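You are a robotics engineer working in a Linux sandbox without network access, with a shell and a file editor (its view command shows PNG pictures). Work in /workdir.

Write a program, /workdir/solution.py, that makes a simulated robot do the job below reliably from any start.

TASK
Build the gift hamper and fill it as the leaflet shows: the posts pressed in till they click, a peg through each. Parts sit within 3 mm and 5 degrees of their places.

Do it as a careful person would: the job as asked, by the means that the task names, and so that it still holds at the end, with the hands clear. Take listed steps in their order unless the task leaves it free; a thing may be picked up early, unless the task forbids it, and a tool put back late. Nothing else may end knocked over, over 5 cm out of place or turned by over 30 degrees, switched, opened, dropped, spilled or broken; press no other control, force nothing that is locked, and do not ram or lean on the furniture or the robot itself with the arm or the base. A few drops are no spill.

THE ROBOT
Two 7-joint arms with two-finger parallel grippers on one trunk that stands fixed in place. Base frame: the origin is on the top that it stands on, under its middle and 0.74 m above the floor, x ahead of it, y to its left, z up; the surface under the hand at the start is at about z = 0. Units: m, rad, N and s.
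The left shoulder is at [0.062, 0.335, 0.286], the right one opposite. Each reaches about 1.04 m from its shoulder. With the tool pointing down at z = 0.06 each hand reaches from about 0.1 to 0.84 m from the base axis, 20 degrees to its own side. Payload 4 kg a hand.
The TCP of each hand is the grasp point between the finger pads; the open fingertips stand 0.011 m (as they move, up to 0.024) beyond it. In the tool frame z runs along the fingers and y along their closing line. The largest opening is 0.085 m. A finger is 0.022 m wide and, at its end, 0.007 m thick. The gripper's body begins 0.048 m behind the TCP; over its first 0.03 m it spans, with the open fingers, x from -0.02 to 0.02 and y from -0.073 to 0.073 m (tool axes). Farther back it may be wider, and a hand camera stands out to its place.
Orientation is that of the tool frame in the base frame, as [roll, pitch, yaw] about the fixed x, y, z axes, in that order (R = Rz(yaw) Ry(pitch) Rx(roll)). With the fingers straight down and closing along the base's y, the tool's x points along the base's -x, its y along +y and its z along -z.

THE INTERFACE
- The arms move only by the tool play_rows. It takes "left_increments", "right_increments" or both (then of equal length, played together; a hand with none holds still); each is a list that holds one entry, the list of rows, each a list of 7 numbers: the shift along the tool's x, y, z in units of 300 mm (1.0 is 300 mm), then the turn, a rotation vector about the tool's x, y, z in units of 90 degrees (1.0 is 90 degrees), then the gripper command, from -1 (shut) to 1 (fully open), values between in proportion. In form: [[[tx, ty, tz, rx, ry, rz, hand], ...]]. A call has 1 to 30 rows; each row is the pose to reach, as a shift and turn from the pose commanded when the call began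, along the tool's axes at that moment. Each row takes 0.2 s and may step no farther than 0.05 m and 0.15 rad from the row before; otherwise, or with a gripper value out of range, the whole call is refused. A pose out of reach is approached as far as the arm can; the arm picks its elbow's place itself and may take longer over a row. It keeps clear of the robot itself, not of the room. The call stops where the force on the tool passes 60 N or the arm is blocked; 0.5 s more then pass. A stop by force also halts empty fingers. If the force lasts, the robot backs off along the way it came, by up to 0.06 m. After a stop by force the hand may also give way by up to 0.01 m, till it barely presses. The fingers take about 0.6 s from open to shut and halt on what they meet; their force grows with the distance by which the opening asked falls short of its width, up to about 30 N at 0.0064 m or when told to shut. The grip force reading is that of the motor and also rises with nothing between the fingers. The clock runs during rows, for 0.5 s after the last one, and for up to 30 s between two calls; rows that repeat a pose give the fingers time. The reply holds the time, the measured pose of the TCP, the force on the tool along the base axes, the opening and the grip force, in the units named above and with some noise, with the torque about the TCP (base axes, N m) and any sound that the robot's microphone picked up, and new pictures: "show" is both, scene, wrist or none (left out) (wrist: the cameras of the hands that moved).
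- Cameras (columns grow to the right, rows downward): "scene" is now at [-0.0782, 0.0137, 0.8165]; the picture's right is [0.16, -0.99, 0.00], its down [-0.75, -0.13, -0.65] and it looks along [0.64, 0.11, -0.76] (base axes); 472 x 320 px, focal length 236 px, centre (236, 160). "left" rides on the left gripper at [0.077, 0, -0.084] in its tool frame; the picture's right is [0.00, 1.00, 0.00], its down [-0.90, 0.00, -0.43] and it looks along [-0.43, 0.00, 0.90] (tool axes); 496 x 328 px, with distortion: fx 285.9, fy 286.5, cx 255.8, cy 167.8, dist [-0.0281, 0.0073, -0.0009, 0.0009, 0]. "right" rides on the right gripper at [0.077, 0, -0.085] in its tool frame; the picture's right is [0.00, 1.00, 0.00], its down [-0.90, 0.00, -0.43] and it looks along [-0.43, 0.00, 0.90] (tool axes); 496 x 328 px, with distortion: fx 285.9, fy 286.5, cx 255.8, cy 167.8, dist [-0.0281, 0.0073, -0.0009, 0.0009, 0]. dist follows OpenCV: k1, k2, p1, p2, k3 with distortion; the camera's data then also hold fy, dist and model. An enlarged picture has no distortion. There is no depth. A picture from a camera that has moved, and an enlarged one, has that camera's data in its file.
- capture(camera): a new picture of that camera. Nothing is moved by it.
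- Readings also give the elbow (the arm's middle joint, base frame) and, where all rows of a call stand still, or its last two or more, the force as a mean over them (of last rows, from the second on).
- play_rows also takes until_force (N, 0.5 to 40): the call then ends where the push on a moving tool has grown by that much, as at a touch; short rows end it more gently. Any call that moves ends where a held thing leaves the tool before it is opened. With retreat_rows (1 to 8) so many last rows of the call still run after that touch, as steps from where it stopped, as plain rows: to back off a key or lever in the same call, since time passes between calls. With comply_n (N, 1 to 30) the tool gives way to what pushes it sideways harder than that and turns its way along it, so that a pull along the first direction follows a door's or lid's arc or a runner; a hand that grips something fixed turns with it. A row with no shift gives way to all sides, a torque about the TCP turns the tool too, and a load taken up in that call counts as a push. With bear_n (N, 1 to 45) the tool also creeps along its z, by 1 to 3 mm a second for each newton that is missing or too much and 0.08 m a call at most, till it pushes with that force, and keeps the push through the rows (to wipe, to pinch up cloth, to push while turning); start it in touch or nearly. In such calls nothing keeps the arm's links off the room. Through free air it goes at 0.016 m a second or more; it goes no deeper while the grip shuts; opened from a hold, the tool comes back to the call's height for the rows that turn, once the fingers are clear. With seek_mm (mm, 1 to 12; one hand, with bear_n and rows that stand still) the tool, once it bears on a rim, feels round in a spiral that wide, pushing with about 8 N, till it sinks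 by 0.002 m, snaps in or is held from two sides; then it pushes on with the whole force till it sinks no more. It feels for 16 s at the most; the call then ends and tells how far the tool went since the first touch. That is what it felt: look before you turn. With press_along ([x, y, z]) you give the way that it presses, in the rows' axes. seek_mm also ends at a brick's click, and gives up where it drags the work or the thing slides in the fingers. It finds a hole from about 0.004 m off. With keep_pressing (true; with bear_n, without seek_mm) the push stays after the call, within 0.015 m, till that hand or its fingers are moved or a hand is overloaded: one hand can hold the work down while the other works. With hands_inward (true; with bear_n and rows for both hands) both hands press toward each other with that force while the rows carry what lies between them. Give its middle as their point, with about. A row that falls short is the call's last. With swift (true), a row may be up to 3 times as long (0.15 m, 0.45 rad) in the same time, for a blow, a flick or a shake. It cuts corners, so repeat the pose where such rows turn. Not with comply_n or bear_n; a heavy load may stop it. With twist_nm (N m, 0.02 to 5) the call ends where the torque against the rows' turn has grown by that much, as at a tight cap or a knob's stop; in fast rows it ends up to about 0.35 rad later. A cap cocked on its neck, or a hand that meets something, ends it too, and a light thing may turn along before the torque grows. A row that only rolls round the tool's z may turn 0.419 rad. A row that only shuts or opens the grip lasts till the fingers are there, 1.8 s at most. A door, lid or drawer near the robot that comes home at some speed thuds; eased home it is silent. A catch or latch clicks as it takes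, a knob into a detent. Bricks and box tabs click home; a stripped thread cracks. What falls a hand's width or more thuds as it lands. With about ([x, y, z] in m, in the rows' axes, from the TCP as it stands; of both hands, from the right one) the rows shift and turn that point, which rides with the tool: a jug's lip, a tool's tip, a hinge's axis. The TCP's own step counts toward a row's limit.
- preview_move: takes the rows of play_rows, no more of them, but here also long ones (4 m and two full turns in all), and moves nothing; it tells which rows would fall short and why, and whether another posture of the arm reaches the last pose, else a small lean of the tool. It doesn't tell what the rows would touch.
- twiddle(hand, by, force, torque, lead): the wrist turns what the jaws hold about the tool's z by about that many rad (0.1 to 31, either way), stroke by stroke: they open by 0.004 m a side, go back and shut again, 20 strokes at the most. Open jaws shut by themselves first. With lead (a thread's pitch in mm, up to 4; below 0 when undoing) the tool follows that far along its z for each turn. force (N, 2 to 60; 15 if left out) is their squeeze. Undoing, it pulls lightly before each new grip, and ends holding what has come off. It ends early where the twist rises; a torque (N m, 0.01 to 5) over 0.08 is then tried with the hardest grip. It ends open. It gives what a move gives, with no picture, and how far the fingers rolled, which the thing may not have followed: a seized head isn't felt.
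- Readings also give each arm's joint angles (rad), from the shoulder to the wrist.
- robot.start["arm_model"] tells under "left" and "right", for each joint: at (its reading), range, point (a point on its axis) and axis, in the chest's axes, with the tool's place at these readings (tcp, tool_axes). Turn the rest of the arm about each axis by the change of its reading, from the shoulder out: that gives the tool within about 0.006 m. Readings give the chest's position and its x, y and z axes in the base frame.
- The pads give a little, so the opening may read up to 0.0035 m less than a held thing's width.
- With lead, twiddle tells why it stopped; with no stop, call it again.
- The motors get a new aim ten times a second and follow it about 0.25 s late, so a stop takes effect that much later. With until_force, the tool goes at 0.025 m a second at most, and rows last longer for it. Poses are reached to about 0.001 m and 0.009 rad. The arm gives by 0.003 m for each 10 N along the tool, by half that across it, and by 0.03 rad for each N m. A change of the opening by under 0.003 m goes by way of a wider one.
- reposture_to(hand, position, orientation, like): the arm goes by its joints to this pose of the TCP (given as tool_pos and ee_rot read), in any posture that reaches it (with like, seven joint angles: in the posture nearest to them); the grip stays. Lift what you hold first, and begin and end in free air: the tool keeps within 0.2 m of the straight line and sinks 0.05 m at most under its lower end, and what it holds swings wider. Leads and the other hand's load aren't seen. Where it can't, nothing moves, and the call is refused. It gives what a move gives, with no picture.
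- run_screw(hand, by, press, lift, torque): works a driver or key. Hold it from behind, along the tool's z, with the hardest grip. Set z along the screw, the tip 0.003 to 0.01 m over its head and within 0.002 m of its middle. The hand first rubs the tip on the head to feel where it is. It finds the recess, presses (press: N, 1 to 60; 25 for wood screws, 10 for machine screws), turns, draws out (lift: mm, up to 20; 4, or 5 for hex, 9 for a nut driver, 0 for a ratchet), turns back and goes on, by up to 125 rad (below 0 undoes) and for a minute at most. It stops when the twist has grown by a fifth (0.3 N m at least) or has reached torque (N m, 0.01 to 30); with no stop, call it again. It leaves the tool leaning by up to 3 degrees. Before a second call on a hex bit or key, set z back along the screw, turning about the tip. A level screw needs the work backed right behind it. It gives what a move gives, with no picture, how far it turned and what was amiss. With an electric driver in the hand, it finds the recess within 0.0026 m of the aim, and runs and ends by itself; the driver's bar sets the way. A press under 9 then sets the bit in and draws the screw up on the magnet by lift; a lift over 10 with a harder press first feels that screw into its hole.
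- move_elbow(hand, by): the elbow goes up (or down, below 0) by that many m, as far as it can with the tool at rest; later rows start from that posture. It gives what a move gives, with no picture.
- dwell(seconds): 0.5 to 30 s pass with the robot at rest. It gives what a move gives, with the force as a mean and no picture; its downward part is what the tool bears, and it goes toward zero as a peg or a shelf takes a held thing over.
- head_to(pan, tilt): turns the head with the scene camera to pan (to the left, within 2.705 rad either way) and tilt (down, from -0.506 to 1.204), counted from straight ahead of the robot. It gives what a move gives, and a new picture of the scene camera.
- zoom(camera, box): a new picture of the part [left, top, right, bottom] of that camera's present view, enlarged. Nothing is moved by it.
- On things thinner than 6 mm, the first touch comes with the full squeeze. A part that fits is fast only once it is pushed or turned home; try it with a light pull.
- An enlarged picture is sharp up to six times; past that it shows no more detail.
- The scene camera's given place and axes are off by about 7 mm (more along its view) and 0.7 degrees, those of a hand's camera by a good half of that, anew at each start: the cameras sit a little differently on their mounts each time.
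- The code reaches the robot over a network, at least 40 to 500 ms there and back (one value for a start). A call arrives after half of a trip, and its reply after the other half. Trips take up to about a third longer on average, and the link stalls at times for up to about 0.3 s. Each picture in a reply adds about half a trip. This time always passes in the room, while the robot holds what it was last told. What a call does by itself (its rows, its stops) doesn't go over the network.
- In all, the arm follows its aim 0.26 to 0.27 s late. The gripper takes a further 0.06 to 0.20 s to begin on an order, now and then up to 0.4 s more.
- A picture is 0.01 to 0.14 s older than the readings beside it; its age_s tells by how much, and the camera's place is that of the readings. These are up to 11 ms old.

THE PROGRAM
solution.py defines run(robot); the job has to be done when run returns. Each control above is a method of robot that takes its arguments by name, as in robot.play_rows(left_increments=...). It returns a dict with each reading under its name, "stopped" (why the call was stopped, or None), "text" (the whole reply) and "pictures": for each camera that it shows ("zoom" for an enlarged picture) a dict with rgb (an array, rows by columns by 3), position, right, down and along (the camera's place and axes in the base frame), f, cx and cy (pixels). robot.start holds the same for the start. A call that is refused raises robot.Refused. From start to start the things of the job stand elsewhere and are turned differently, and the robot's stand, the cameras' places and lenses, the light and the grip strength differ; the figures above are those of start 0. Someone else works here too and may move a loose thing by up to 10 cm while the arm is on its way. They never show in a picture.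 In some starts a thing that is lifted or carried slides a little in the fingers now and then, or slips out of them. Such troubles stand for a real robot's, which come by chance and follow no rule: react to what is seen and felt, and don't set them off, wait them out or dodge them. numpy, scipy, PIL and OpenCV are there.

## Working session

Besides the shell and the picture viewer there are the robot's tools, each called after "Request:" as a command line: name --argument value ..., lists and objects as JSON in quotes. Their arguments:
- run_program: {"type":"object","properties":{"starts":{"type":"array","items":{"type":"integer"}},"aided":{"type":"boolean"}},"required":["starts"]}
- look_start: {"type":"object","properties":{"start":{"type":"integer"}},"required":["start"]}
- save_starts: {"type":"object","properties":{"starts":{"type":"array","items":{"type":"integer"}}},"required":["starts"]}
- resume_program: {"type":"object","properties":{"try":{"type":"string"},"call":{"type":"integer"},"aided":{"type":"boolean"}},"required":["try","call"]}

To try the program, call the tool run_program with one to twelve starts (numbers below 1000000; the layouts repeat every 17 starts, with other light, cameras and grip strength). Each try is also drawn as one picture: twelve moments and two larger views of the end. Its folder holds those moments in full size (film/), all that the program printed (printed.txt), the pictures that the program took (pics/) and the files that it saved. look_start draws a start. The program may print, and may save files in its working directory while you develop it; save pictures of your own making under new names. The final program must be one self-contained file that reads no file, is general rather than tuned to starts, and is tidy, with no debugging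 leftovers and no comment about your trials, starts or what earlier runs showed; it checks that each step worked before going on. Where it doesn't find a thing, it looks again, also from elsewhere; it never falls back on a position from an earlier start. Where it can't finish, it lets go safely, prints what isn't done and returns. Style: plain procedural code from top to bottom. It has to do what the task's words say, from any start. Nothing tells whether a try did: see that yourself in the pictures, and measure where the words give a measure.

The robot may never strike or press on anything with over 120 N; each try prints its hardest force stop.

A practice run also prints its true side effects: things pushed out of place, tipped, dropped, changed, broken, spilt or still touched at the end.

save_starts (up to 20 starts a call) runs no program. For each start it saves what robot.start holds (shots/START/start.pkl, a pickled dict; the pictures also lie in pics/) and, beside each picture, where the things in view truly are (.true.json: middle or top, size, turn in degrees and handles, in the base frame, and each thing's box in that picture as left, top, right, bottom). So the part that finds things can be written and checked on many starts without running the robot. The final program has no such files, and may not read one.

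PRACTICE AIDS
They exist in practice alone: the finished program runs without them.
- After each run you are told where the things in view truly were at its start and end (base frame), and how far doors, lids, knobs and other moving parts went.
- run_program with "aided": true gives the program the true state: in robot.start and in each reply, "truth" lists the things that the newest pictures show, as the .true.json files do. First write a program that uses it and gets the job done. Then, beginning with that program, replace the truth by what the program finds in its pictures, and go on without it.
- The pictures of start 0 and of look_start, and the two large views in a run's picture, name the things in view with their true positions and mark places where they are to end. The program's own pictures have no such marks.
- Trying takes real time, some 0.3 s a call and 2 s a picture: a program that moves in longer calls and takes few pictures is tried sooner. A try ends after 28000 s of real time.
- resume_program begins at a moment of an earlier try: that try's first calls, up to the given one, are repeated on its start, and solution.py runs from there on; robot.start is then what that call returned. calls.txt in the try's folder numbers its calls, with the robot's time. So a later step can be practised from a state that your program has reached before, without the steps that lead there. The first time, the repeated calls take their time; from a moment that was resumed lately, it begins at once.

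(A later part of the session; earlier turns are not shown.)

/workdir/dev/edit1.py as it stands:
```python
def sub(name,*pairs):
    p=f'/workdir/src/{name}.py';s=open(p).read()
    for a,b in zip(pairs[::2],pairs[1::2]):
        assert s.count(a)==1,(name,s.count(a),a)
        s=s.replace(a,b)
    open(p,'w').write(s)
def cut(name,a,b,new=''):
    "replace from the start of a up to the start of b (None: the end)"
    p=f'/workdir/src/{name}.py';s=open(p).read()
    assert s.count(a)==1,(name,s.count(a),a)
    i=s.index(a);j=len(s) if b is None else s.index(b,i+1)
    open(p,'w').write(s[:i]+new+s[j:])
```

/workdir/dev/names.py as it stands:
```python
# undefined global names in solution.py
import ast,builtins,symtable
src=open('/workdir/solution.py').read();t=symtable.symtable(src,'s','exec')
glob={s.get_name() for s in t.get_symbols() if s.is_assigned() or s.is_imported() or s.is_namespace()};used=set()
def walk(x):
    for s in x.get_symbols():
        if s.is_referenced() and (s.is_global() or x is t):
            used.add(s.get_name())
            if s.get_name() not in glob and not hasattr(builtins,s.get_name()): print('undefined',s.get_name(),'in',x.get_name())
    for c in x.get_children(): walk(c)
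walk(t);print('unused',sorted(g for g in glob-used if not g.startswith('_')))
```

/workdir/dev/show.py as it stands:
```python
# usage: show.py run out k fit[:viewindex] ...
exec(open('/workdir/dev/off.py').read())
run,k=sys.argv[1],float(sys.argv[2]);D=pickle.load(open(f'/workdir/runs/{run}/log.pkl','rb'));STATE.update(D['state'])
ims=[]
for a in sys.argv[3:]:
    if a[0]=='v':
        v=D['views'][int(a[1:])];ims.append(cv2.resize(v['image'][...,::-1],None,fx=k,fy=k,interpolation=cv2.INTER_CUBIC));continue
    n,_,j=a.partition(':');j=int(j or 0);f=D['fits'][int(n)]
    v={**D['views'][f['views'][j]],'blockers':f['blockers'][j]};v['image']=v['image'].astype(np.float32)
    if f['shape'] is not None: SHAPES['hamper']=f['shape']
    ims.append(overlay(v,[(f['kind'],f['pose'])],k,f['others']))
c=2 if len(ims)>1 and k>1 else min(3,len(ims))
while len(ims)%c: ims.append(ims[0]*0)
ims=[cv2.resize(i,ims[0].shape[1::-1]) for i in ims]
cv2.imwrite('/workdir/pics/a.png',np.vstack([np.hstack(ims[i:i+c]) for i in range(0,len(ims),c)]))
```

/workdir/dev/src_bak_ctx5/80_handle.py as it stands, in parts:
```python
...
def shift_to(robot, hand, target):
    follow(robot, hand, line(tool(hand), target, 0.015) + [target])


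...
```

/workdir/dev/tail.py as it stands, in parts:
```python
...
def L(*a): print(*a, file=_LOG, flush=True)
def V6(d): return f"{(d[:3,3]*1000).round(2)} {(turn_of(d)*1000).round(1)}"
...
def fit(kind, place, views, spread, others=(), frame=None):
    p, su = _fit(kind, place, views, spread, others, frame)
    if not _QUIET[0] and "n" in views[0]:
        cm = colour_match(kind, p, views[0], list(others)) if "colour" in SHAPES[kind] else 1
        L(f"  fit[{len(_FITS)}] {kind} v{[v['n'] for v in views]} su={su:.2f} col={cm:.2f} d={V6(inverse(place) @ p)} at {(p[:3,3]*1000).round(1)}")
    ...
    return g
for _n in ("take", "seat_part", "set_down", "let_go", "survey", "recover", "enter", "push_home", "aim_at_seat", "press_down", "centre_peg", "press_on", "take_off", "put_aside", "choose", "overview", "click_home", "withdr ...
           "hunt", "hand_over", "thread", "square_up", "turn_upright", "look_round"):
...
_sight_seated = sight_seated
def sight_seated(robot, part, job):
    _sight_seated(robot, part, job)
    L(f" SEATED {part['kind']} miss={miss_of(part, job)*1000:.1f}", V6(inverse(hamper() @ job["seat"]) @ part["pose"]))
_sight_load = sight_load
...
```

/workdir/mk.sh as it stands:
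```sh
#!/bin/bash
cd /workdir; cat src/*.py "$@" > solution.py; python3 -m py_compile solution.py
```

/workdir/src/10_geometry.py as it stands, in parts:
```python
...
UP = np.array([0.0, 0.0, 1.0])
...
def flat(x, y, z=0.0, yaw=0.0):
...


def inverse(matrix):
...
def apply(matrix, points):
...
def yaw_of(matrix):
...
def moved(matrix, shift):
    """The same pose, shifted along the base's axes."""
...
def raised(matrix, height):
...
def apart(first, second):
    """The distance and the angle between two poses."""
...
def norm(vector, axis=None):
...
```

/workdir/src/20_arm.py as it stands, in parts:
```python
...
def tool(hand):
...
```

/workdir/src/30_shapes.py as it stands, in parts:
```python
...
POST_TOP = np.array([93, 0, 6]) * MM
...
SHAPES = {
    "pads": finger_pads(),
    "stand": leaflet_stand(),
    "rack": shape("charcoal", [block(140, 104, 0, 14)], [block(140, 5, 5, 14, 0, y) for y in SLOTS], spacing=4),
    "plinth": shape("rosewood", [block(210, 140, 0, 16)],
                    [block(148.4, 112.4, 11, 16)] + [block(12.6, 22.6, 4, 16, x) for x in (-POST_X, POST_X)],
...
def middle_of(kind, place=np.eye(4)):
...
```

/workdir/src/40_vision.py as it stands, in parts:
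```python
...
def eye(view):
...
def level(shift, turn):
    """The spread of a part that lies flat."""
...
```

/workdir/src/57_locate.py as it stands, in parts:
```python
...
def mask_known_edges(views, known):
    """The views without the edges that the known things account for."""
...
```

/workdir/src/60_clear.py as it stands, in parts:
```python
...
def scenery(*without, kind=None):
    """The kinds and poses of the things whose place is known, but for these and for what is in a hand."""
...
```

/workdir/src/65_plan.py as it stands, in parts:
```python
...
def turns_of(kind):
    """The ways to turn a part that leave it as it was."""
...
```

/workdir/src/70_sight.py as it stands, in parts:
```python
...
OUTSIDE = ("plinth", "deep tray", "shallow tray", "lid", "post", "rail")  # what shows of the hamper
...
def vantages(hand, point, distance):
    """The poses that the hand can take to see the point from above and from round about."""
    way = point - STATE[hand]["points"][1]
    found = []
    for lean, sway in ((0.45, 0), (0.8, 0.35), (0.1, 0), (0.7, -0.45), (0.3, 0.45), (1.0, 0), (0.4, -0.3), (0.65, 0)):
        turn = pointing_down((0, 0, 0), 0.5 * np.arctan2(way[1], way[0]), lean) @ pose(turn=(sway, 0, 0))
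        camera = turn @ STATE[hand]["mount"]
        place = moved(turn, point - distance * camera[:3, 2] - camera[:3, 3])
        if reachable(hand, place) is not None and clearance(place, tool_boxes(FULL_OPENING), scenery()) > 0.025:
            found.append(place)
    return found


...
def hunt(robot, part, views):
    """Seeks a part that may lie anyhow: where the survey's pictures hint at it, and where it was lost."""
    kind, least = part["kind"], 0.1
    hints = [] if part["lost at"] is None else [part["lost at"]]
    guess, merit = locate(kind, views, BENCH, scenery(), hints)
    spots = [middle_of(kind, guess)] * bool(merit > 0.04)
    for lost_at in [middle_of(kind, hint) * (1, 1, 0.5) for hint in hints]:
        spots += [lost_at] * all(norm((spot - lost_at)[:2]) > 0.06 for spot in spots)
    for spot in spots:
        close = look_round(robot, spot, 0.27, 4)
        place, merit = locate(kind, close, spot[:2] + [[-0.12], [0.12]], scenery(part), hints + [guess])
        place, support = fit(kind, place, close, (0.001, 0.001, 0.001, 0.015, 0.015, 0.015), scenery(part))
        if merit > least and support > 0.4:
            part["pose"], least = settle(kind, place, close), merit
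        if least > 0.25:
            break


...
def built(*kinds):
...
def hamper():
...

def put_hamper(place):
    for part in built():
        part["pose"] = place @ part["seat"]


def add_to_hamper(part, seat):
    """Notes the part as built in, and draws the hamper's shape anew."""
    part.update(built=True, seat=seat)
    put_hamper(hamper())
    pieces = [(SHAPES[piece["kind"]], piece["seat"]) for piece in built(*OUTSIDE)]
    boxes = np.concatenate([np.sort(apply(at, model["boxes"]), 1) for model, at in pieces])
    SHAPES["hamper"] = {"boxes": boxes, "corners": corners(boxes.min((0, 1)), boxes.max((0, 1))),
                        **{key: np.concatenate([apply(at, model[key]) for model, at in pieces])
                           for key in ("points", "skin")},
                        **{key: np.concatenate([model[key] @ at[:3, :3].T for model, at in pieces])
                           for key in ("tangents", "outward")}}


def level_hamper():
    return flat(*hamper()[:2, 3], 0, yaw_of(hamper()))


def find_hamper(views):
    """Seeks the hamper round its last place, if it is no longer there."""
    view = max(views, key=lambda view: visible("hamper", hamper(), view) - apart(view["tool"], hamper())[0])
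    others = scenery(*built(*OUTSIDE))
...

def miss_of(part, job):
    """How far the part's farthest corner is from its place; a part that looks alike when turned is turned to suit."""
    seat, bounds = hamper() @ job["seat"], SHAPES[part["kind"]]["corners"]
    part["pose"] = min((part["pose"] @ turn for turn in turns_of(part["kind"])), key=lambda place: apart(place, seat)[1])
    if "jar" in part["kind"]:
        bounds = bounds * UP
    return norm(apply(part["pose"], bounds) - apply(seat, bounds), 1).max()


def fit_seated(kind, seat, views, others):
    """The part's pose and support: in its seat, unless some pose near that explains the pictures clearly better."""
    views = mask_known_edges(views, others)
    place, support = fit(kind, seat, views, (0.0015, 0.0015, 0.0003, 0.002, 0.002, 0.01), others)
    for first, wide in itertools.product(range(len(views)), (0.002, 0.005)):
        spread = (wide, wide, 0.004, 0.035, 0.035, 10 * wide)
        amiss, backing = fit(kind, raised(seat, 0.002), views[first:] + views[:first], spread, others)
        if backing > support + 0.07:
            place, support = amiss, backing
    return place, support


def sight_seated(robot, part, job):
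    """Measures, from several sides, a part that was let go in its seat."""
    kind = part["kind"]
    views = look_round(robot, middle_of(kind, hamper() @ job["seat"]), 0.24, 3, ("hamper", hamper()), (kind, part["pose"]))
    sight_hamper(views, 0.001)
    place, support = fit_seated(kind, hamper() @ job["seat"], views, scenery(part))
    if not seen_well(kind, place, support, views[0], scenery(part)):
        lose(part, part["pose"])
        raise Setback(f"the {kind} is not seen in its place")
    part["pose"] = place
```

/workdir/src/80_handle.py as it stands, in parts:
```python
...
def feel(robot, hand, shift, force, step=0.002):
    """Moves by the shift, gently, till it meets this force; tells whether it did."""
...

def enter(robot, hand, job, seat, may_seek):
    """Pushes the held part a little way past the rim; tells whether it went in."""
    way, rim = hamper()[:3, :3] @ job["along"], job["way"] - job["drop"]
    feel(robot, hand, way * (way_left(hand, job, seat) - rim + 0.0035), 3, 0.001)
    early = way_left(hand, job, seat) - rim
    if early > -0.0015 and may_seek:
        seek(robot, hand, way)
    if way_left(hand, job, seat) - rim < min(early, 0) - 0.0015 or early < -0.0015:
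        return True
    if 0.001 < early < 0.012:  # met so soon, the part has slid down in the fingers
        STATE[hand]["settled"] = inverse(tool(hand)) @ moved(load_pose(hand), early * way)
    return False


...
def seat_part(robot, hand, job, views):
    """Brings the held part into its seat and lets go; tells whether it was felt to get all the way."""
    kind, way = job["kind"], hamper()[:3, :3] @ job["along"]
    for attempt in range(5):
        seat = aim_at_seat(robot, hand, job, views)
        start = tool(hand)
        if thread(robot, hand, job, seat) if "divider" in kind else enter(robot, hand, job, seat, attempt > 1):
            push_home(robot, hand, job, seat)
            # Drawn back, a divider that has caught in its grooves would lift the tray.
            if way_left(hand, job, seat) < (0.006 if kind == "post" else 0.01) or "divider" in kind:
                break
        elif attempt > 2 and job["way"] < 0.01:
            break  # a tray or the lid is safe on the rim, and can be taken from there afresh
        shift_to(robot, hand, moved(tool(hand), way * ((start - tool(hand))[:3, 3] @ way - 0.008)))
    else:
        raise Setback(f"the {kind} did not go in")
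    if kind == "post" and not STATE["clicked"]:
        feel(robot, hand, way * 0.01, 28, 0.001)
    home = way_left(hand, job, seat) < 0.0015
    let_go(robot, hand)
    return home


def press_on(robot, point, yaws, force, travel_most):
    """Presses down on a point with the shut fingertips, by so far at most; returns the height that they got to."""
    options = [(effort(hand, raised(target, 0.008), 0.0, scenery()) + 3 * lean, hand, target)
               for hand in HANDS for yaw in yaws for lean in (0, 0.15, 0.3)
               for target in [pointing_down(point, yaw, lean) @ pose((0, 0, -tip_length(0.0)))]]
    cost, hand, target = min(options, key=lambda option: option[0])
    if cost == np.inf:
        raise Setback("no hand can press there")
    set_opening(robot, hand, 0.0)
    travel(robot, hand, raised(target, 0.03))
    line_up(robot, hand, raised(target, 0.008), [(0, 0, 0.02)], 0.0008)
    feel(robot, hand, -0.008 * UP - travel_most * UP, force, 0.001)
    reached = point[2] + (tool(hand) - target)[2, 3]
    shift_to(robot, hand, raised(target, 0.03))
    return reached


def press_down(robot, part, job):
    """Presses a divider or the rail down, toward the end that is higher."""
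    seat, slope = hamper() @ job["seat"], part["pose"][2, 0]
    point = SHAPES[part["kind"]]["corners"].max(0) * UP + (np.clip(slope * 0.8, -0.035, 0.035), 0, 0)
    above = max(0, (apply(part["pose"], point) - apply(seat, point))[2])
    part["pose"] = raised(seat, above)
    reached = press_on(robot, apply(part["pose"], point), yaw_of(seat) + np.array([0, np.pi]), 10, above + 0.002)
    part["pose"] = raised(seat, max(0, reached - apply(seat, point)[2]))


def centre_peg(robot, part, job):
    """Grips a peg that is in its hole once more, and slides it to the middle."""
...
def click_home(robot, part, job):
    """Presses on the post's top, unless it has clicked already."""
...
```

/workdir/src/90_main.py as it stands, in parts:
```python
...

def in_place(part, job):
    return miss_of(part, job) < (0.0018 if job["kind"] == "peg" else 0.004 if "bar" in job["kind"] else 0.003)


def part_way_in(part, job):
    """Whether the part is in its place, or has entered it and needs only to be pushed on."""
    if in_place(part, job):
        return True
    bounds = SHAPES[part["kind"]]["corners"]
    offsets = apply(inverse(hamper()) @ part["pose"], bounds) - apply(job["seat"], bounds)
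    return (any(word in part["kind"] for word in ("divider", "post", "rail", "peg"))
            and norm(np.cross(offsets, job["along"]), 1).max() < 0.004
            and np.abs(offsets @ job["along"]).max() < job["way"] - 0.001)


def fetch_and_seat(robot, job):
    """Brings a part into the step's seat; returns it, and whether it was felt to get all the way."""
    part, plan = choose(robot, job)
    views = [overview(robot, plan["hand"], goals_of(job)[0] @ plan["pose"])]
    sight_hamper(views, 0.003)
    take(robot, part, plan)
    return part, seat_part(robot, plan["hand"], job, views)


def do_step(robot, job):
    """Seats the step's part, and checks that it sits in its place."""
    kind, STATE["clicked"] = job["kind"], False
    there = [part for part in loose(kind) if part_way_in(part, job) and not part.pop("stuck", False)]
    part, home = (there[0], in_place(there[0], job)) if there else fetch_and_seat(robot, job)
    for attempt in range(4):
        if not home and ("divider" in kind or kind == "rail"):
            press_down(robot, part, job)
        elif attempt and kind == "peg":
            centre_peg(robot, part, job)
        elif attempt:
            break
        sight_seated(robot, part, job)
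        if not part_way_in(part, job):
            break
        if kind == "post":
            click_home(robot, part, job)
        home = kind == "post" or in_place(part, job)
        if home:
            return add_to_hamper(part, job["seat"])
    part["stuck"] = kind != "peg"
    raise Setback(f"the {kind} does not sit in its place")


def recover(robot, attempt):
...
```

View /workdir/pics/a.png

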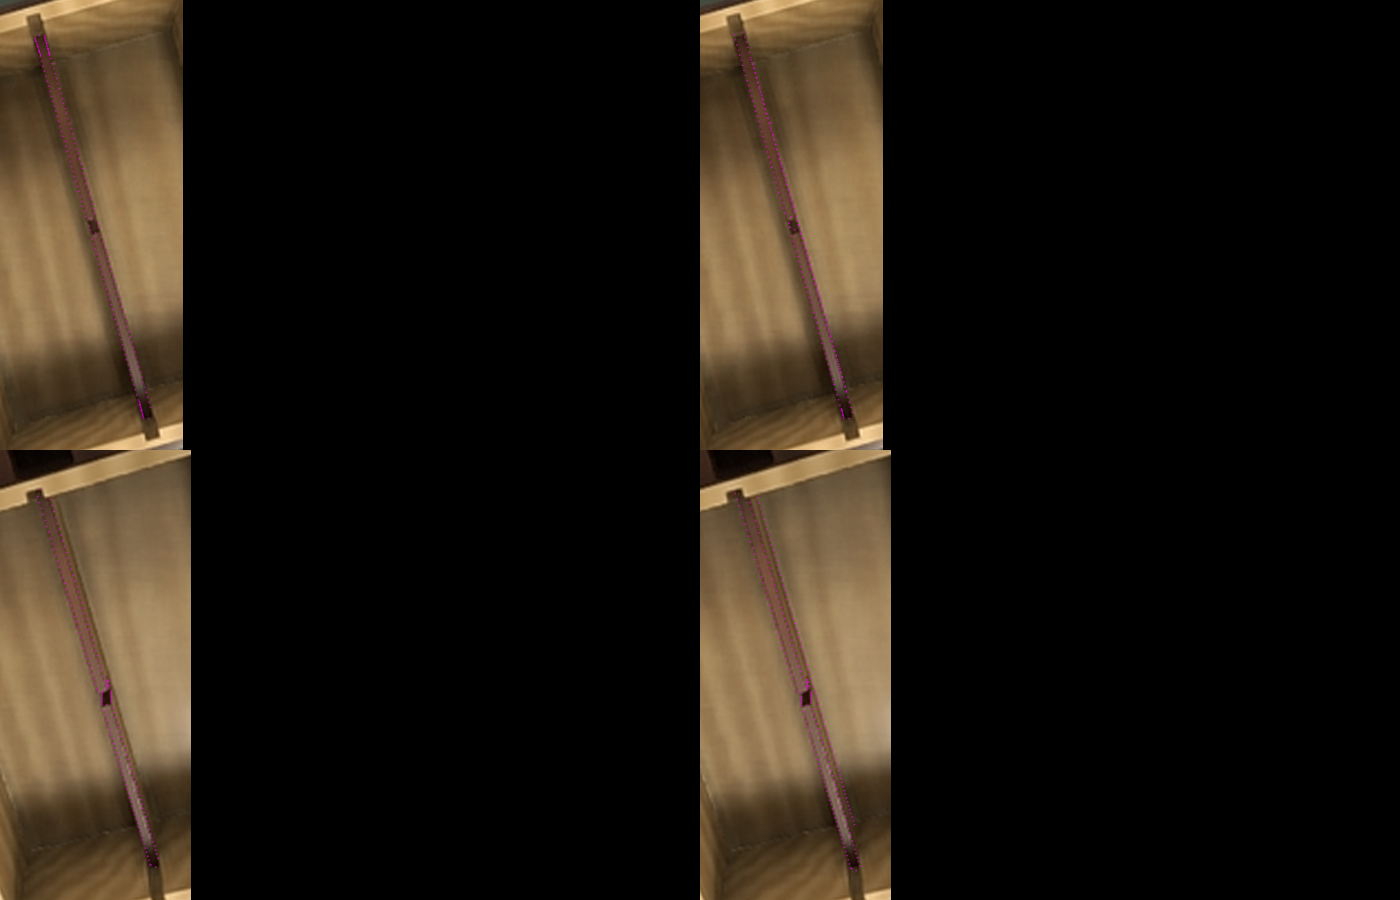

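```bash
cd /workdir; export OMP_NUM_THREADS=1 OPENBLAS_NUM_THREADS=1; cat dev/edit1.py; cp -r src dev/src_bak_ctx7; cat > /tmp/e.py <<'E'
exec(open('/workdir/dev/edit1.py').read())
cut('70_sight.py','def miss_of(part, job):','def fit_seated','''def offsets_of(part, job):
    """How far the part's corners are from their places, along the hamper's axes.
    A part that looks alike when turned is turned to suit."""
    seat, bounds = hamper() @ job["seat"], SHAPES[part["kind"]]["corners"]
    turned = [part["pose"] @ turn for turn in turns_of(part["kind"])]
    part["pose"] = min(turned, key=lambda place: apart(place, seat)[1])
    return (apply(part["pose"], bounds) - apply(seat, bounds)) @ hamper()[:3, :3]


def miss_of(part, job):
    """How far the part's middle is from its place, or its corners stand above theirs."""
    offsets = offsets_of(part, job)
    return max(norm(offsets.mean(0)[:2]), offsets[:, 2].max())


''')
sub('70_sight.py','''        place, support = fit(kind, place, close, (0.001, 0.001, 0.001, 0.015, 0.015, 0.015), scenery(part))
''','''        close = mask_known_edges(close, scenery(part))
        place, support = fit(kind, place, close, (0.001, 0.001, 0.001, 0.015, 0.015, 0.015), scenery(part))
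''','''            found.append(place)
    return found
''','''            found.append(place)
    return found
''','''    place, support = fit(kind, seat, views, (0.0015, 0.0015, 0.0003, 0.002, 0.002, 0.01), others)
''','''    spread = (0.0015, 0.0015, 0.0003, 0.002, 0.002, 0.02 if "bar" in kind else 0.01)
    place, support = fit(kind, seat, views, spread, others)
''')
cut('90_main.py','def in_place(part, job):','def fetch_and_seat','''def in_place(part, job):
    return miss_of(part, job) < (0.0018 if job["kind"] == "peg" else 0.0025)


def part_way_in(part, job):
    """Whether the part is in its place, or has entered it and needs only to be pushed on."""
    kind, offsets = job["kind"], offsets_of(part, job)
    if "bar" in kind:
        return norm(offsets, 1).max() < 0.009
    return in_place(part, job) or (
        any(word in kind for word in ("divider", "post", "rail", "peg"))
        and norm(np.cross(offsets, job["along"]), 1).max() < 0.004
        and np.abs(offsets @ job["along"]).max() < job["way"] - 0.001)


''')
cut('90_main.py','    for attempt in range(4):\n        if not home and','    part["stuck"] =','''    for attempt in range(4):
        if not home and ("divider" in kind or kind == "rail"):
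            home = press_down(robot, part, job)
        elif attempt and kind == "peg":
            centre_peg(robot, part, job)
        elif attempt and "bar" in kind:
            centre_bar(robot, part, job)
        elif attempt:
            break
        sight_seated(robot, part, job)
        if not part_way_in(part, job):
            break
        if kind == "post":
            click_home(robot, part, job)
        # A divider's height is felt better than it is seen.
        home = kind == "post" or in_place(part, job) or home and "divider" in kind and miss_of(part, job) < 0.006
        if home:
            return add_to_hamper(part, job["seat"])
''')
sub('80_handle.py','''def press_on(robot, point, yaws, force, travel_most):
    """Presses down on a point with the shut fingertips, by so far at most; returns the height that they got to."""''',
'''def press_on(robot, point, yaws, force, travel_most, drag=None):
    """Presses down on a point with the shut fingertips, by so far at most, and drags it if asked to;
    returns the height that they got to."""''',
'''    reached = point[2] + (tool(hand) - target)[2, 3]
    shift_to(robot, hand, raised(target, 0.03))
''','''    reached = point[2] + (tool(hand) - target)[2, 3]
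    if drag is not None:
        feel(robot, hand, drag, 8, 0.0005)
    shift_to(robot, hand, raised(tool(hand), point[2] + 0.03 - reached))
''','''    """Presses a divider or the rail down, toward the end that is higher."""''','''    """Presses a divider or the rail down, toward the end that is higher; tells whether it was felt to be home."""''',
'''    part["pose"] = raised(seat, max(0, reached - apply(seat, point)[2]))
''','''    above = max(0, reached - apply(seat, point)[2])
    part["pose"] = raised(seat, above)
    return above < 0.0015


def centre_bar(robot, part, job):
    """Slides a bar to the middle of its compartment, with the fingertips on its top."""
    seat = hamper() @ job["seat"]
    top, drag = apply(seat, SHAPES[part["kind"]]["face"] * UP), (seat - part["pose"])[:3, 3] * (1, 1, 0)
    part["pose"] = moved(seat, -drag)
    press_on(robot, top - drag, yaw_of(seat) + np.array([0, np.pi]), 3, 0.002, drag)
''','''enter(robot, hand, job, seat, attempt > 1):''','''enter(robot, hand, job, seat, may_seek):''',
'''        start = tool(hand)
        if thread''','''        start, may_seek = tool(hand), attempt > 1 or kind == "post"
        if thread''')
E
python3 /tmp/e.py; ./mk.sh dev/tail.py; python3 dev/names.py; sed -n '/^def do_step/,/^def recover/p' src/90_main.py
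```

```text
def sub(name,*pairs):
    p=f'/workdir/src/{name}.py';s=open(p).read()
    for a,b in zip(pairs[::2],pairs[1::2]):
        assert s.count(a)==1,(name,s.count(a),a)
        s=s.replace(a,b)
    open(p,'w').write(s)
def cut(name,a,b,new=''):
    "replace from the start of a up to the start of b (None: the end)"
    p=f'/workdir/src/{name}.py';s=open(p).read()
    assert s.count(a)==1,(name,s.count(a),a)
    i=s.index(a);j=len(s) if b is None else s.index(b,i+1)
    open(p,'w').write(s[:i]+new+s[j:])
undefined dev_run in run
unused []
def do_step(robot, job):
    """Seats the step's part, and checks that it sits in its place."""
    kind, STATE["clicked"] = job["kind"], False
    there = [part for part in loose(kind) if part_way_in(part, job) and not part.pop("stuck", False)]
    part, home = (there[0], in_place(there[0], job)) if there else fetch_and_seat(robot, job)
    for attempt in range(4):
        if not home and ("divider" in kind or kind == "rail"):
            press_down(robot, part, job)
        elif attempt and kind == "peg":
            centre_peg(robot, part, job)
        elif attempt:
            break
        sight_seated(robot, part, job)
        if not part_way_in(part, job):
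            break
        if kind == "post":
            click_home(robot, part, job)
        home = kind == "post" or in_place(part, job)
        if home:
            return add_to_hamper(part, job["seat"])
    part["stuck"] = kind != "peg"
    raise Setback(f"the {kind} does not sit in its place")


def recover(robot, attempt):Traceback (most recent call last):
  File "/tmp/e.py", line 2, in <module>
    cut('70_sight.py','def miss_of(part, job):','def fit_seated','''def offsets_of(part, job):
    ~~~^^^^^^^^^^^^^^^^^^^^^^^^^^^^^^^^^^^^^^^^^^^^^^^^^^^^^^^^^^^^^^^^^^^^^^^^^^^^^^^^^^^^^^^
        """How far the part's corners are from their places, along the hamper's axes.
        ^^^^^^^^^^^^^^^^^^^^^^^^^^^^^^^^^^^^^^^^^^^^^^^^^^^^^^^^^^^^^^^^^^^^^^^^^^^^^
    ...<12 lines>...
    
    
    ''')
    ^^^^
  File "<string>", line 9, in cut
FileNotFoundError: [Errno 2] No such file or directory: '/workdir/src/70_sight.py.py'
```

```bash
cd /workdir; export OMP_NUM_THREADS=1 OPENBLAS_NUM_THREADS=1; sed -i "s/\(cut\|sub\)('\([0-9a-z_]*\)\.py'/\1('\2'/" /tmp/e.py; python3 /tmp/e.py; ./mk.sh dev/tail.py; python3 dev/names.py; diff -r dev/src_bak_ctx7 src | head -150; grep -n "SEATED\|STEP" runs/018_start4/log.txt | head -60
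```

```text
undefined dev_run in run
unused []
diff -r dev/src_bak_ctx7/70_sight.py src/70_sight.py
113a114
>         close = mask_known_edges(close, scenery(part))
252,253c253,255
< def miss_of(part, job):
<     """How far the part's farthest corner is from its place; a part that looks alike when turned is turned to suit."""
---
> def offsets_of(part, job):
>     """How far the part's corners are from their places, along the hamper's axes.
>     A part that looks alike when turned is turned to suit."""
255,258c257,265
<     part["pose"] = min((part["pose"] @ turn for turn in turns_of(part["kind"])), key=lambda place: apart(place, seat)[1])
<     if "jar" in part["kind"]:
<         bounds = bounds * UP
<     return norm(apply(part["pose"], bounds) - apply(seat, bounds), 1).max()
---
>     turned = [part["pose"] @ turn for turn in turns_of(part["kind"])]
>     part["pose"] = min(turned, key=lambda place: apart(place, seat)[1])
>     return (apply(part["pose"], bounds) - apply(seat, bounds)) @ hamper()[:3, :3]
> 
> 
> def miss_of(part, job):
>     """How far the part's middle is from its place, or its corners stand above theirs."""
>     offsets = offsets_of(part, job)
>     return max(norm(offsets.mean(0)[:2]), offsets[:, 2].max())
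264c271,272
<     place, support = fit(kind, seat, views, (0.0015, 0.0015, 0.0003, 0.002, 0.002, 0.01), others)
---
>     spread = (0.0015, 0.0015, 0.0003, 0.002, 0.002, 0.02 if "bar" in kind else 0.01)
>     place, support = fit(kind, seat, views, spread, others)
diff -r dev/src_bak_ctx7/80_handle.py src/80_handle.py
211,212c211,212
<         start = tool(hand)
<         if thread(robot, hand, job, seat) if "divider" in kind else enter(robot, hand, job, seat, attempt > 1):
---
>         start, may_seek = tool(hand), attempt > 1 or kind == "post"
>         if thread(robot, hand, job, seat) if "divider" in kind else enter(robot, hand, job, seat, may_seek):
229,230c229,231
< def press_on(robot, point, yaws, force, travel_most):
<     """Presses down on a point with the shut fingertips, by so far at most; returns the height that they got to."""
---
> def press_on(robot, point, yaws, force, travel_most, drag=None):
>     """Presses down on a point with the shut fingertips, by so far at most, and drags it if asked to;
>     returns the height that they got to."""
242c243,245
<     shift_to(robot, hand, raised(target, 0.03))
---
>     if drag is not None:
>         feel(robot, hand, drag, 8, 0.0005)
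>     shift_to(robot, hand, raised(tool(hand), point[2] + 0.03 - reached))
247c250
<     """Presses a divider or the rail down, toward the end that is higher."""
---
>     """Presses a divider or the rail down, toward the end that is higher; tells whether it was felt to be home."""
253c256,266
<     part["pose"] = raised(seat, max(0, reached - apply(seat, point)[2]))
---
>     above = max(0, reached - apply(seat, point)[2])
>     part["pose"] = raised(seat, above)
>     return above < 0.0015
> 
> 
> def centre_bar(robot, part, job):
>     """Slides a bar to the middle of its compartment, with the fingertips on its top."""
>     seat = hamper() @ job["seat"]
>     top, drag = apply(seat, SHAPES[part["kind"]]["face"] * UP), (seat - part["pose"])[:3, 3] * (1, 1, 0)
>     part["pose"] = moved(seat, -drag)
>     press_on(robot, top - drag, yaw_of(seat) + np.array([0, np.pi]), 3, 0.002, drag)
diff -r dev/src_bak_ctx7/90_main.py src/90_main.py
42c42
<     return miss_of(part, job) < (0.0018 if job["kind"] == "peg" else 0.004 if "bar" in job["kind"] else 0.003)
---
>     return miss_of(part, job) < (0.0018 if job["kind"] == "peg" else 0.0025)
47,53c47,53
<     if in_place(part, job):
<         return True
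<     bounds = SHAPES[part["kind"]]["corners"]
<     offsets = apply(inverse(hamper()) @ part["pose"], bounds) - apply(job["seat"], bounds)
<     return (any(word in part["kind"] for word in ("divider", "post", "rail", "peg"))
<             and norm(np.cross(offsets, job["along"]), 1).max() < 0.004
<             and np.abs(offsets @ job["along"]).max() < job["way"] - 0.001)
---
>     kind, offsets = job["kind"], offsets_of(part, job)
>     if "bar" in kind:
>         return norm(offsets, 1).max() < 0.009
>     return in_place(part, job) or (
>         any(word in kind for word in ("divider", "post", "rail", "peg"))
>         and norm(np.cross(offsets, job["along"]), 1).max() < 0.004
>         and np.abs(offsets @ job["along"]).max() < job["way"] - 0.001)
72c72
<             press_down(robot, part, job)
---
>             home = press_down(robot, part, job)
74a75,76
>         elif attempt and "bar" in kind:
>             centre_bar(robot, part, job)
82c84,85
<         home = kind == "post" or in_place(part, job)
---
>         # A divider's height is felt better than it is seen.
>         home = kind == "post" or in_place(part, job) or home and "divider" in kind and miss_of(part, job) < 0.006
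11:STEP 0 deep tray call 10 cpu 36
81: SEATED deep tray miss=0.9 [-0.06  0.6   0.11] [-0.1  1.4  3. ]
82:STEP 1 long divider call 45 cpu 38
141:STEP 1 long divider call 85 cpu 65
345: SEATED long divider miss=0.4 [-0.13  0.28  0.03] [0.  0.  0.9]
346:STEP 2 short divider call 226 cpu 70
428: SEATED short divider miss=0.4 [-0.04 -0.26  0.13] [0.  0.  1.6]
429:STEP 3 pale jar call 270 cpu 72
497: SEATED pale jar miss=0.6 [ 0.27 -0.49 -0.06] [0.1 0.3 0. ]
498:STEP 4 dark jar call 303 cpu 74
562: SEATED dark jar miss=0.7 [ 0.22  0.66 -0.1 ] [0.  0.3 0. ]
563:STEP 5 dark jar call 332 cpu 76
624: SEATED dark jar miss=0.4 [-0.42  0.01 -0.08] [ 0.1  0.2 -0. ]
625:STEP 6 pale jar call 358 cpu 79
692: SEATED pale jar miss=0.4 [-0.38 -0.14 -0.05] [0.  0.3 0. ]
693:STEP 7 shallow tray call 390 cpu 82
835: SEATED shallow tray miss=1.0 [ 0.85 -0.11 -0.26] [0.1 0.3 1.2]
836:STEP 8 plain divider call 459 cpu 87
932: SEATED plain divider miss=0.7 [ 0.7  -0.08 -0.05] [0.  0.1 0.2]
933:STEP 9 plain divider call 514 cpu 92
1166: SEATED plain divider miss=0.6 [ 0.54 -0.26  0.08] [0.  0.  0.2]
1167:STEP 10 red bar call 679 cpu 99
1231: SEATED red bar miss=1.5 [ 0.86  0.02 -0.6 ] [-0.6 -0.3 13.3]
1232:STEP 11 green bar call 708 cpu 102
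1300: SEATED green bar miss=0.6 [ 0.48  0.09 -0.36] [-0.1 -0.1 -0.9]
1301:STEP 12 blue bar call 741 cpu 106
1366: SEATED blue bar miss=0.9 [ 0.38 -0.53 -0.6 ] [ 0.3 -0.2 -1.4]
1367:STEP 13 lid call 771 cpu 110
1446: SEATED lid miss=1.7 [1.46 0.53 0.23] [ 2.3 -3.5 -0.7]
1447:STEP 14 post call 815 cpu 113
1524: SEATED post miss=2.3 [ 0.24 -0.68  2.09] [ 1.   0.5 -0.6]
1526:STEP 15 post call 857 cpu 118
1658: SEATED post miss=1.9 [ 0.13 -0.18  1.72] [-7.5  0.   0.1]
1660:STEP 16 rail call 928 cpu 136
1736: SEATED rail miss=0.9 [-0.78 -0.12 -0.37] [-0.1  0.4 -1.4]
1737:STEP 17 peg call 968 cpu 140
1812:STEP 17 peg call 1017 cpu 147
1876: SEATED peg miss=1.1 [ 1.12 -0.02  0.01] [-0.1 -0.1 -1.8]
1877:STEP 18 peg call 1046 cpu 151
1947: SEATED peg miss=1.6 [-1.37 -0.78  0.07] [0.2 0.  0.5]
```

```bash
cd /workdir; export OMP_NUM_THREADS=1 OPENBLAS_NUM_THREADS=1; sed -n 1490,1526p runs/018_start4/log.txt | cut -c1-200; python3 dev/show.py 018_start4 1.5 342:0 342:1 341:0 341:1
```

```text
   #841 zoom left [0, 0, 496, 328]
  fit[334] post v[841] su=0.87 col=0.53 d=[0.01 0.06 0.26] [ 0.1  0.3 -0. ] at [603.1 128.3 114.1]
  fit[335] post v[841] su=0.86 col=0.54 d=[0.01 0.06 0.92] [ 0.3  3.6 -0.1] at [603.8 128.3 114.1]
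  fit[336] post v[841] su=0.86 col=0.54 d=[0.01 0.07 1.08] [ 0.2  4.9 -0.1] at [603.9 128.3 114.1]
 LOAD moved 0.0mm 0mrad [0.01 0.   0.01] [ 0.  -0.2  0.1]
  fit[337] hamper v[821, 839, 841] su=0.84 col=1.00 d=[-0.22 -0.33 -0.31] [ 0.3 -0.3 -0.5] at [521.2 125.5  -0.3]
  fit[338] plinth v[821, 839, 841] su=0.00 col=0.00 d=[ 0. -0.  0.] [ 0. -0. -0.] at [521.2 125.5  -0.3]
   #842 t=1342 l n=2  [590.8 129.1 167.9] F [1.6, 0.1, -0.5] T [-0.02, -0.13, -0.03] o=33.8/22 j3=0.35
   #843 t=1343 l n=2  [590.9 130.1 168.4] F [0.9, 0.0, -0.8] T [0.03, -0.07, -0.01] o=33.8/22 j3=0.35
   #844 t=1344 l n=2  [590.5 129.8 168.1] F [1.8, -0.1, -0.2] T [0.02, -0.13, 0.0] o=33.8/22 j3=0.35
  lined up [0.19 0.22 0.18] [1.9 0.2 1.8]
 > enter post cpu 116
   #845 t=1345 l n=5 {'until_force': 3} [589.1 130.1 162.1] F [0.1, 0.6, -0.3] T [0.03, -0.07, 0.0] o=33.8/22 j3=0.33
 > push_home post cpu 116
   #846 t=1347 l n=5 {'until_force': 6} [589.5 130.2 155.9] F [-1.1, 0.8, 4.1] T [0.05, 0.06, 0.01] o=33.8/22 j3=0.31
   #847 t=1350 l n=10 {'until_force': 28} [592.4 130.1 154.6] F [1.1, 1.9, 14.5] T [0.06, -0.2, 0.01] o=33.8/22 j3=0.27 heard: snap
 > let_go cpu 116
   #848 t=1351 l n=1  [592.5 130.1 154.6] F [0.5, 0.5, 0.0] T [0.0, -0.01, -0.02] o=37.8/0 j3=0.27
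   #849 t=1353 l n=5  [589.5 129.1 205.3] F [0.1, -0.5, 0.3] T [-0.05, 0.02, 0.05] o=37.8/0 j3=0.32
 > look_round cpu 116
   #850 t=1357 l n=16  [585.5 154.6 248.4] F [-0.1, -0.1, -0.3] T [0.0, -0.01, 0.01] o=37.8/0 j3=0.26
   #851 t=1361 l n=16  [576.  136.7 227.3] F [-0.6, -0.4, 0.7] T [0.01, -0.01, 0.02] o=37.8/0 j3=0.38
   #852 t=1362 l move_elbow {'by': 0.1} [576.  136.5 227.5] F [0.1, 0.7, 0.7] T [-0.04, 0.01, -0.01] o=37.8/0 j3=0.38 left hand out of reach, approached as far as the arm can: row 1
   #853 t=1363 l n=1  [576.  136.5 227.5] F [-1.2, 0.1, -0.1] T [0.0, -0.02, 0.01] o=85.2/0 j3=0.38
   #854 zoom left [101, 86, 467, 328]
   #855 t=1366 l n=11  [532.5  98.2 200. ] F [0.6, 0.4, 0.2] T [-0.04, -0.01, 0.01] o=85.2/0 j3=1.13
   #856 t=1369 l move_elbow {'by': 0.1} [532.4  97.9 199.9] F [-0.8, 0.6, -0.3] T [-0.01, 0.07, -0.01] o=85.2/0 j3=0.12 left hand out of reach, approached as far as the arm can: row 1
   #857 zoom left [41, 53, 456, 328]
  fit[339] hamper v[854] su=0.83 col=1.00 d=[ 0.21  0.87 -0.36] [-0.6 -1.9  1.1] at [521.1 124.6  -0.4]
  fit[340] hamper v[857] su=0.96 col=1.00 d=[-0.18 -0.21 -0.38] [-2.3 -0.1 -0. ] at [521.2 124.8  -0.4]
  fit[341] hamper v[854, 857] su=0.84 col=1.00 d=[-0.04 -0.13 -0.44] [-2.  -1.7 -0.1] at [521.1 124.7  -0.4]
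  fit[342] post v[854, 857] su=0.86 col=0.96 d=[ 0.24 -0.68  2.09] [ 1.   0.5 -0.6] at [605.2 130.2  96.7]
  fit[343] post v[857, 854] su=0.81 col=0.61 d=[ 0.21 -0.85  2.89] [-2.5  8.6 -2.2] at [606.  130.4  96.6]
  fit[344] post v[857, 854] su=0.81 col=0.61 d=[-0.71 -0.23  1.01] [ 4.2 -3.6  6.3] at [607.  130.9  95.9]
 SEATED post miss=2.3 [ 0.24 -0.68  2.09] [ 1.   0.5 -0.6]
 > click_home post post cpu 118
STEP 15 post call 857 cpu 118
```

View /workdir/pics/a.png

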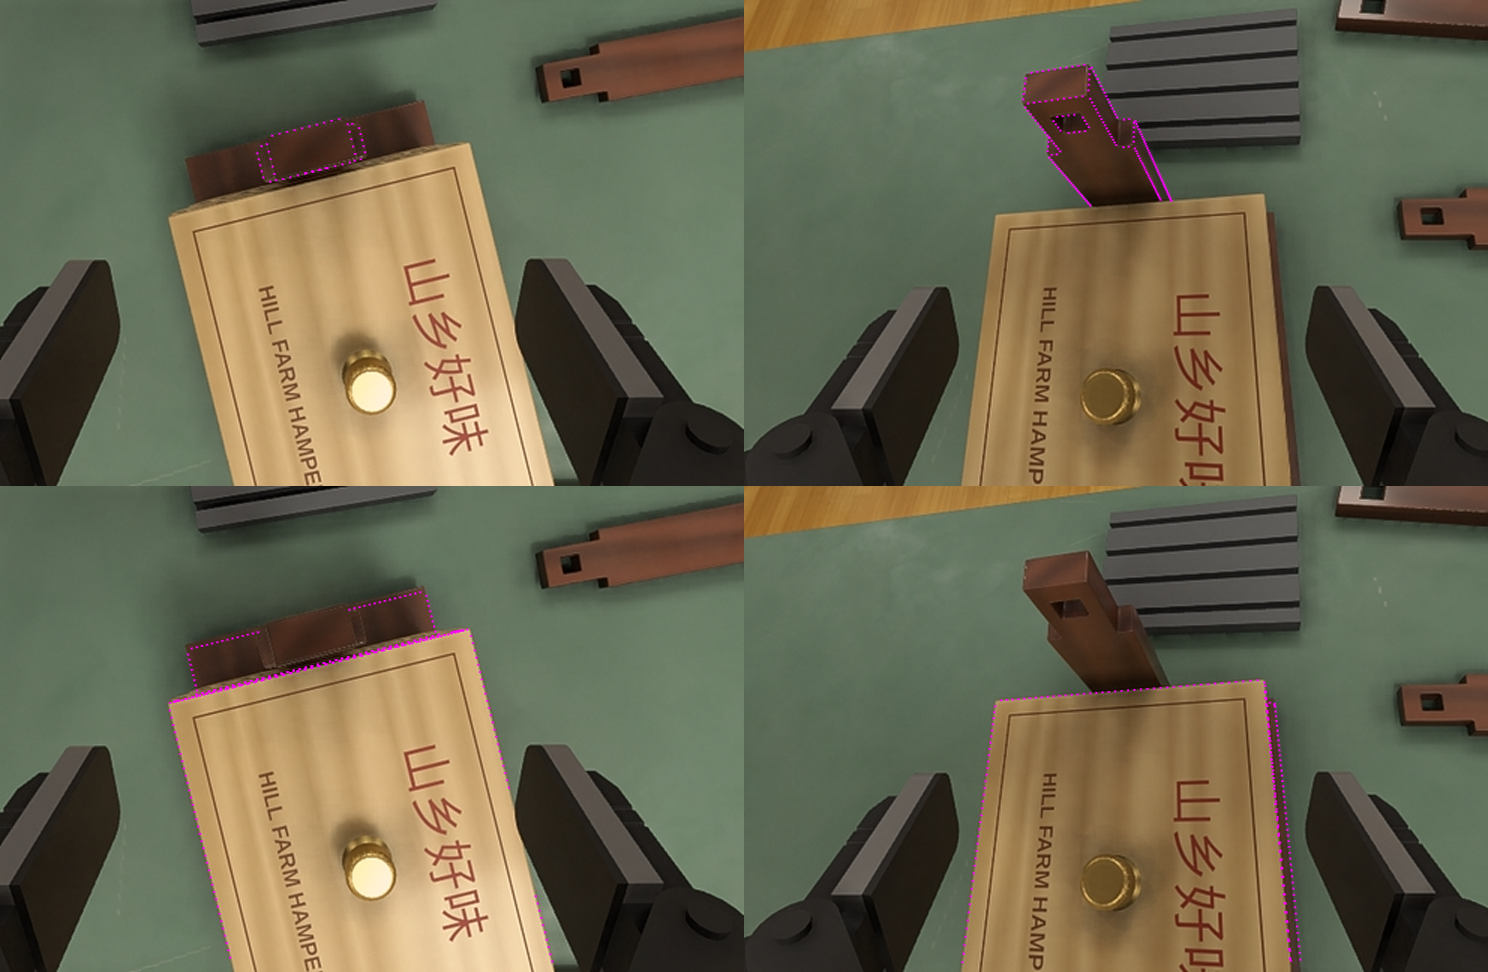

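```bash
cd /workdir; export OMP_NUM_THREADS=1 OPENBLAS_NUM_THREADS=1; grep -n '"seat"\]' src/*.py dev/tail.py dev/plan*.py | cut -c1-190; grep -n add_to_hamper src/*.py dev/*.py | cut -c1-160
```

```text
src/70_sight.py:180:        part["pose"] = place @ part["seat"]
src/70_sight.py:187:    pieces = [(SHAPES[piece["kind"]], piece["seat"]) for piece in built(*OUTSIDE)]
src/70_sight.py:243:        mates = [min(mates, key=lambda mate: apart(mate["seat"], job["seat"])[0])]
src/70_sight.py:249:        return flat(*(first + second)[:2] / 2, (hamper() @ job["seat"])[2, 3], np.arctan2(way[1], way[0]))
src/70_sight.py:250:    return places[0] @ inverse(mates[0]["seat"]) @ job["seat"]
src/70_sight.py:256:    seat, bounds = hamper() @ job["seat"], SHAPES[part["kind"]]["corners"]
src/70_sight.py:284:    views = look_round(robot, middle_of(kind, hamper() @ job["seat"]), 0.24, 3, ("hamper", hamper()), (kind, part["pose"]))
src/70_sight.py:286:    place, support = fit_seated(kind, hamper() @ job["seat"], views, scenery(part))
src/80_handle.py:129:    seat, way = raised(hamper() @ job["seat"], job["drop"]), hamper()[:3, :3] @ job["along"]
src/80_handle.py:142:        move(robot, hand, raised(holding_at(hand, before @ hamper() @ job["seat"]), height))
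src/80_handle.py:251:    seat, slope = hamper() @ job["seat"], part["pose"][2, 0]
src/80_handle.py:263:    seat = hamper() @ job["seat"]
src/80_handle.py:271:    seat, way = hamper() @ job["seat"], hamper()[:3, 0]
src/80_handle.py:284:        if not STATE["clicked"] and reached > apply(job["seat"], POST_TOP)[2] + 0.001:
src/90_main.py:87:            return add_to_hamper(part, job["seat"])
dev/tail.py:67:    L(f" SEATED {part['kind']} miss={miss_of(part, job)*1000:.1f}", V6(inverse(hamper() @ job["seat"]) @ part["pose"]))
src/70_sight.py:183:def add_to_hamper(part, seat):
src/90_main.py:87:            return add_to_hamper(part, job["seat"])
src/90_main.py:114:    add_to_hamper(plinth, np.eye(4))
dev/plan.py:14:    add_to_hamper(pl,np.eye(4))
dev/plan.py:35:        add_to_hamper(part,job['seat'])
dev/plan2.py:6:    for job in STEPS[:n]: add_to_hamper([p for p in STATE['parts'] if p['kind']==job['kind'] and not p['built']][0],job['seat'])
```

```bash
cd /workdir; export OMP_NUM_THREADS=1 OPENBLAS_NUM_THREADS=1; cat > /tmp/e.py <<'E'
exec(open('/workdir/dev/edit1.py').read())
cut('70_sight','def put_hamper(place):','    boxes = np.concatenate([np.sort','''def put_hamper(place):
    for part in built():
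        part["pose"] = place @ part["play"] @ part["seat"]


def seat_of(job):
    """Where the step's part belongs, as the part that it goes into lies."""
    return hamper() @ built(job["mate"])[0]["play"] @ job["seat"]


def add_to_hamper(part, job, views):
    """Notes the part as built in, measures how the trays and the lid lie within their play, and draws the hamper anew."""
    part.update(built=True, seat=job["seat"], play=built(job["mate"])[0]["play"])
    stack = built("plinth", "deep tray", "shallow tray", "lid")
    places = [fit(piece["kind"], piece["pose"], views, level(0.0007, 0.005), scenery(piece))[0] for piece in stack]
    for piece, place in zip(stack, places):
        play = inverse(places[0]) @ place @ inverse(piece["seat"])
        piece["play"] = flat(*play[:2, 3], 0, yaw_of(play))
    put_hamper(places[0])
    draw_hamper()


def draw_hamper():
    pieces = [(SHAPES[piece["kind"]], piece["play"] @ piece["seat"]) for piece in built(*OUTSIDE)]
''')
sub('70_sight','(hamper() @ job["seat"])[2, 3]','seat_of(job)[2, 3]',
 'seat, bounds = hamper() @ job["seat"],','seat, bounds = seat_of(job),',
 'middle_of(kind, hamper() @ job["seat"])','middle_of(kind, seat_of(job))',
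 'fit_seated(kind, hamper() @ job["seat"],','fit_seated(kind, seat_of(job),',
 '''    """Measures, from several sides, a part that was let go in its seat."""''','''    """Measures, from several sides, a part that was let go in its seat; returns the pictures."""''',
 '''is not seen in its place")
    part["pose"] = place
''','''is not seen in its place")
    part["pose"] = place
    return views
''')
sub('80_handle','raised(hamper() @ job["seat"], job["drop"])','raised(seat_of(job), job["drop"])','before @ hamper() @ job["seat"]','before @ seat_of(job)',
 'seat, slope = hamper() @ job["seat"],','seat, slope = seat_of(job),','    seat = hamper() @ job["seat"]\n','    seat = seat_of(job)\n',
 'seat, way = hamper() @ job["seat"], hamper()[:3, 0]','seat, way = seat_of(job), hamper()[:3, 0]','apply(job["seat"], POST_TOP)','apply(seat_of(job), POST_TOP)')
sub('90_main','        sight_seated(robot, part, job)','        views = sight_seated(robot, part, job)','add_to_hamper(part, job["seat"])','add_to_hamper(part, job, views)',
 '    add_to_hamper(plinth, np.eye(4))','    plinth.update(built=True, seat=np.eye(4), play=np.eye(4))\n    draw_hamper()',
 '''(0.0018 if job["kind"] == "peg" else 0.0025)''','''(0.0018 if job["kind"] == "peg" else 0.0022)''')
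s=open('dev/tail.py').read()
s=s.replace('''    _sight_seated(robot, part, job)
''','''    v = _sight_seated(robot, part, job)
''').replace('''V6(inverse(hamper() @ job["seat"]) @ part["pose"]))''','''V6(inverse(seat_of(job)) @ part["pose"]))
    return v
_add = add_to_hamper
def add_to_hamper(part, job, views):
    _add(part, job, views)
    L(" PLAY", *[V6(p["play"]) for p in built("deep tray", "shallow tray", "lid")])''').replace('"press_down",','"press_down", "centre_bar",')
open('dev/tail.py','w').write(s)
s=open('dev/plan.py').read()
s=s.replace("add_to_hamper(pl,np.eye(4))","pl.update(built=True,seat=np.eye(4),play=np.eye(4));draw_hamper()").replace("add_to_hamper(part,job['seat'])","part.update(built=True,seat=job['seat'],play=np.eye(4));put_hamper(hamper());draw_hamper()")
open('dev/plan.py','w').write(s)
E
python3 /tmp/e.py; ./mk.sh dev/tail.py; python3 dev/names.py; sed -n '/^def draw_hamper/,/^def level_hamper/p' src/70_sight.py; cat dev/plan2.py | head -12
```

```text
undefined dev_run in run
unused []
def draw_hamper():
    pieces = [(SHAPES[piece["kind"]], piece["play"] @ piece["seat"]) for piece in built(*OUTSIDE)]
    boxes = np.concatenate([np.sort(apply(at, model["boxes"]), 1) for model, at in pieces])
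    SHAPES["hamper"] = {"boxes": boxes, "corners": corners(boxes.min((0, 1)), boxes.max((0, 1))),
                        **{key: np.concatenate([apply(at, model[key]) for model, at in pieces])
                           for key in ("points", "skin")},
                        **{key: np.concatenate([model[key] @ at[:3, :3].T for model, at in pieces])
                           for key in ("tangents", "outward")}}


def level_hamper():
exec(open('/workdir/dev/plan.py').read())
rng=np.random.default_rng(int(sys.argv[1]))
CASES=[(1,2),(2,2),(2,1),(8,2),(3,2),(3,1),(10,2),(10,1),(10,4),(14,2),(16,2),(13,1),(0,1),(7,2),(13,2)]
for n,rest in [CASES[int(i)] for i in sys.argv[2:]] or CASES:
    s=int(rng.integers(17));setup(s)
    for job in STEPS[:n]: add_to_hamper([p for p in STATE['parts'] if p['kind']==job['kind'] and not p['built']][0],job['seat'])
    job=STEPS[n];kind=job['kind'];part,*more=loose(kind)
    for m in more: m['pose']=None
    while True:
        R=pose(-middle_of(kind,RESTS[rest]))@RESTS[rest];p=flat(rng.uniform(0.48,0.75),rng.uniform(-0.3,0.5),-underside(kind,R),rng.uniform(0,7))@R
        if clearance(p,SHAPES[kind]['boxes'],scenery(part))>0.005: break
    part['pose']=p;t=time.time()
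```

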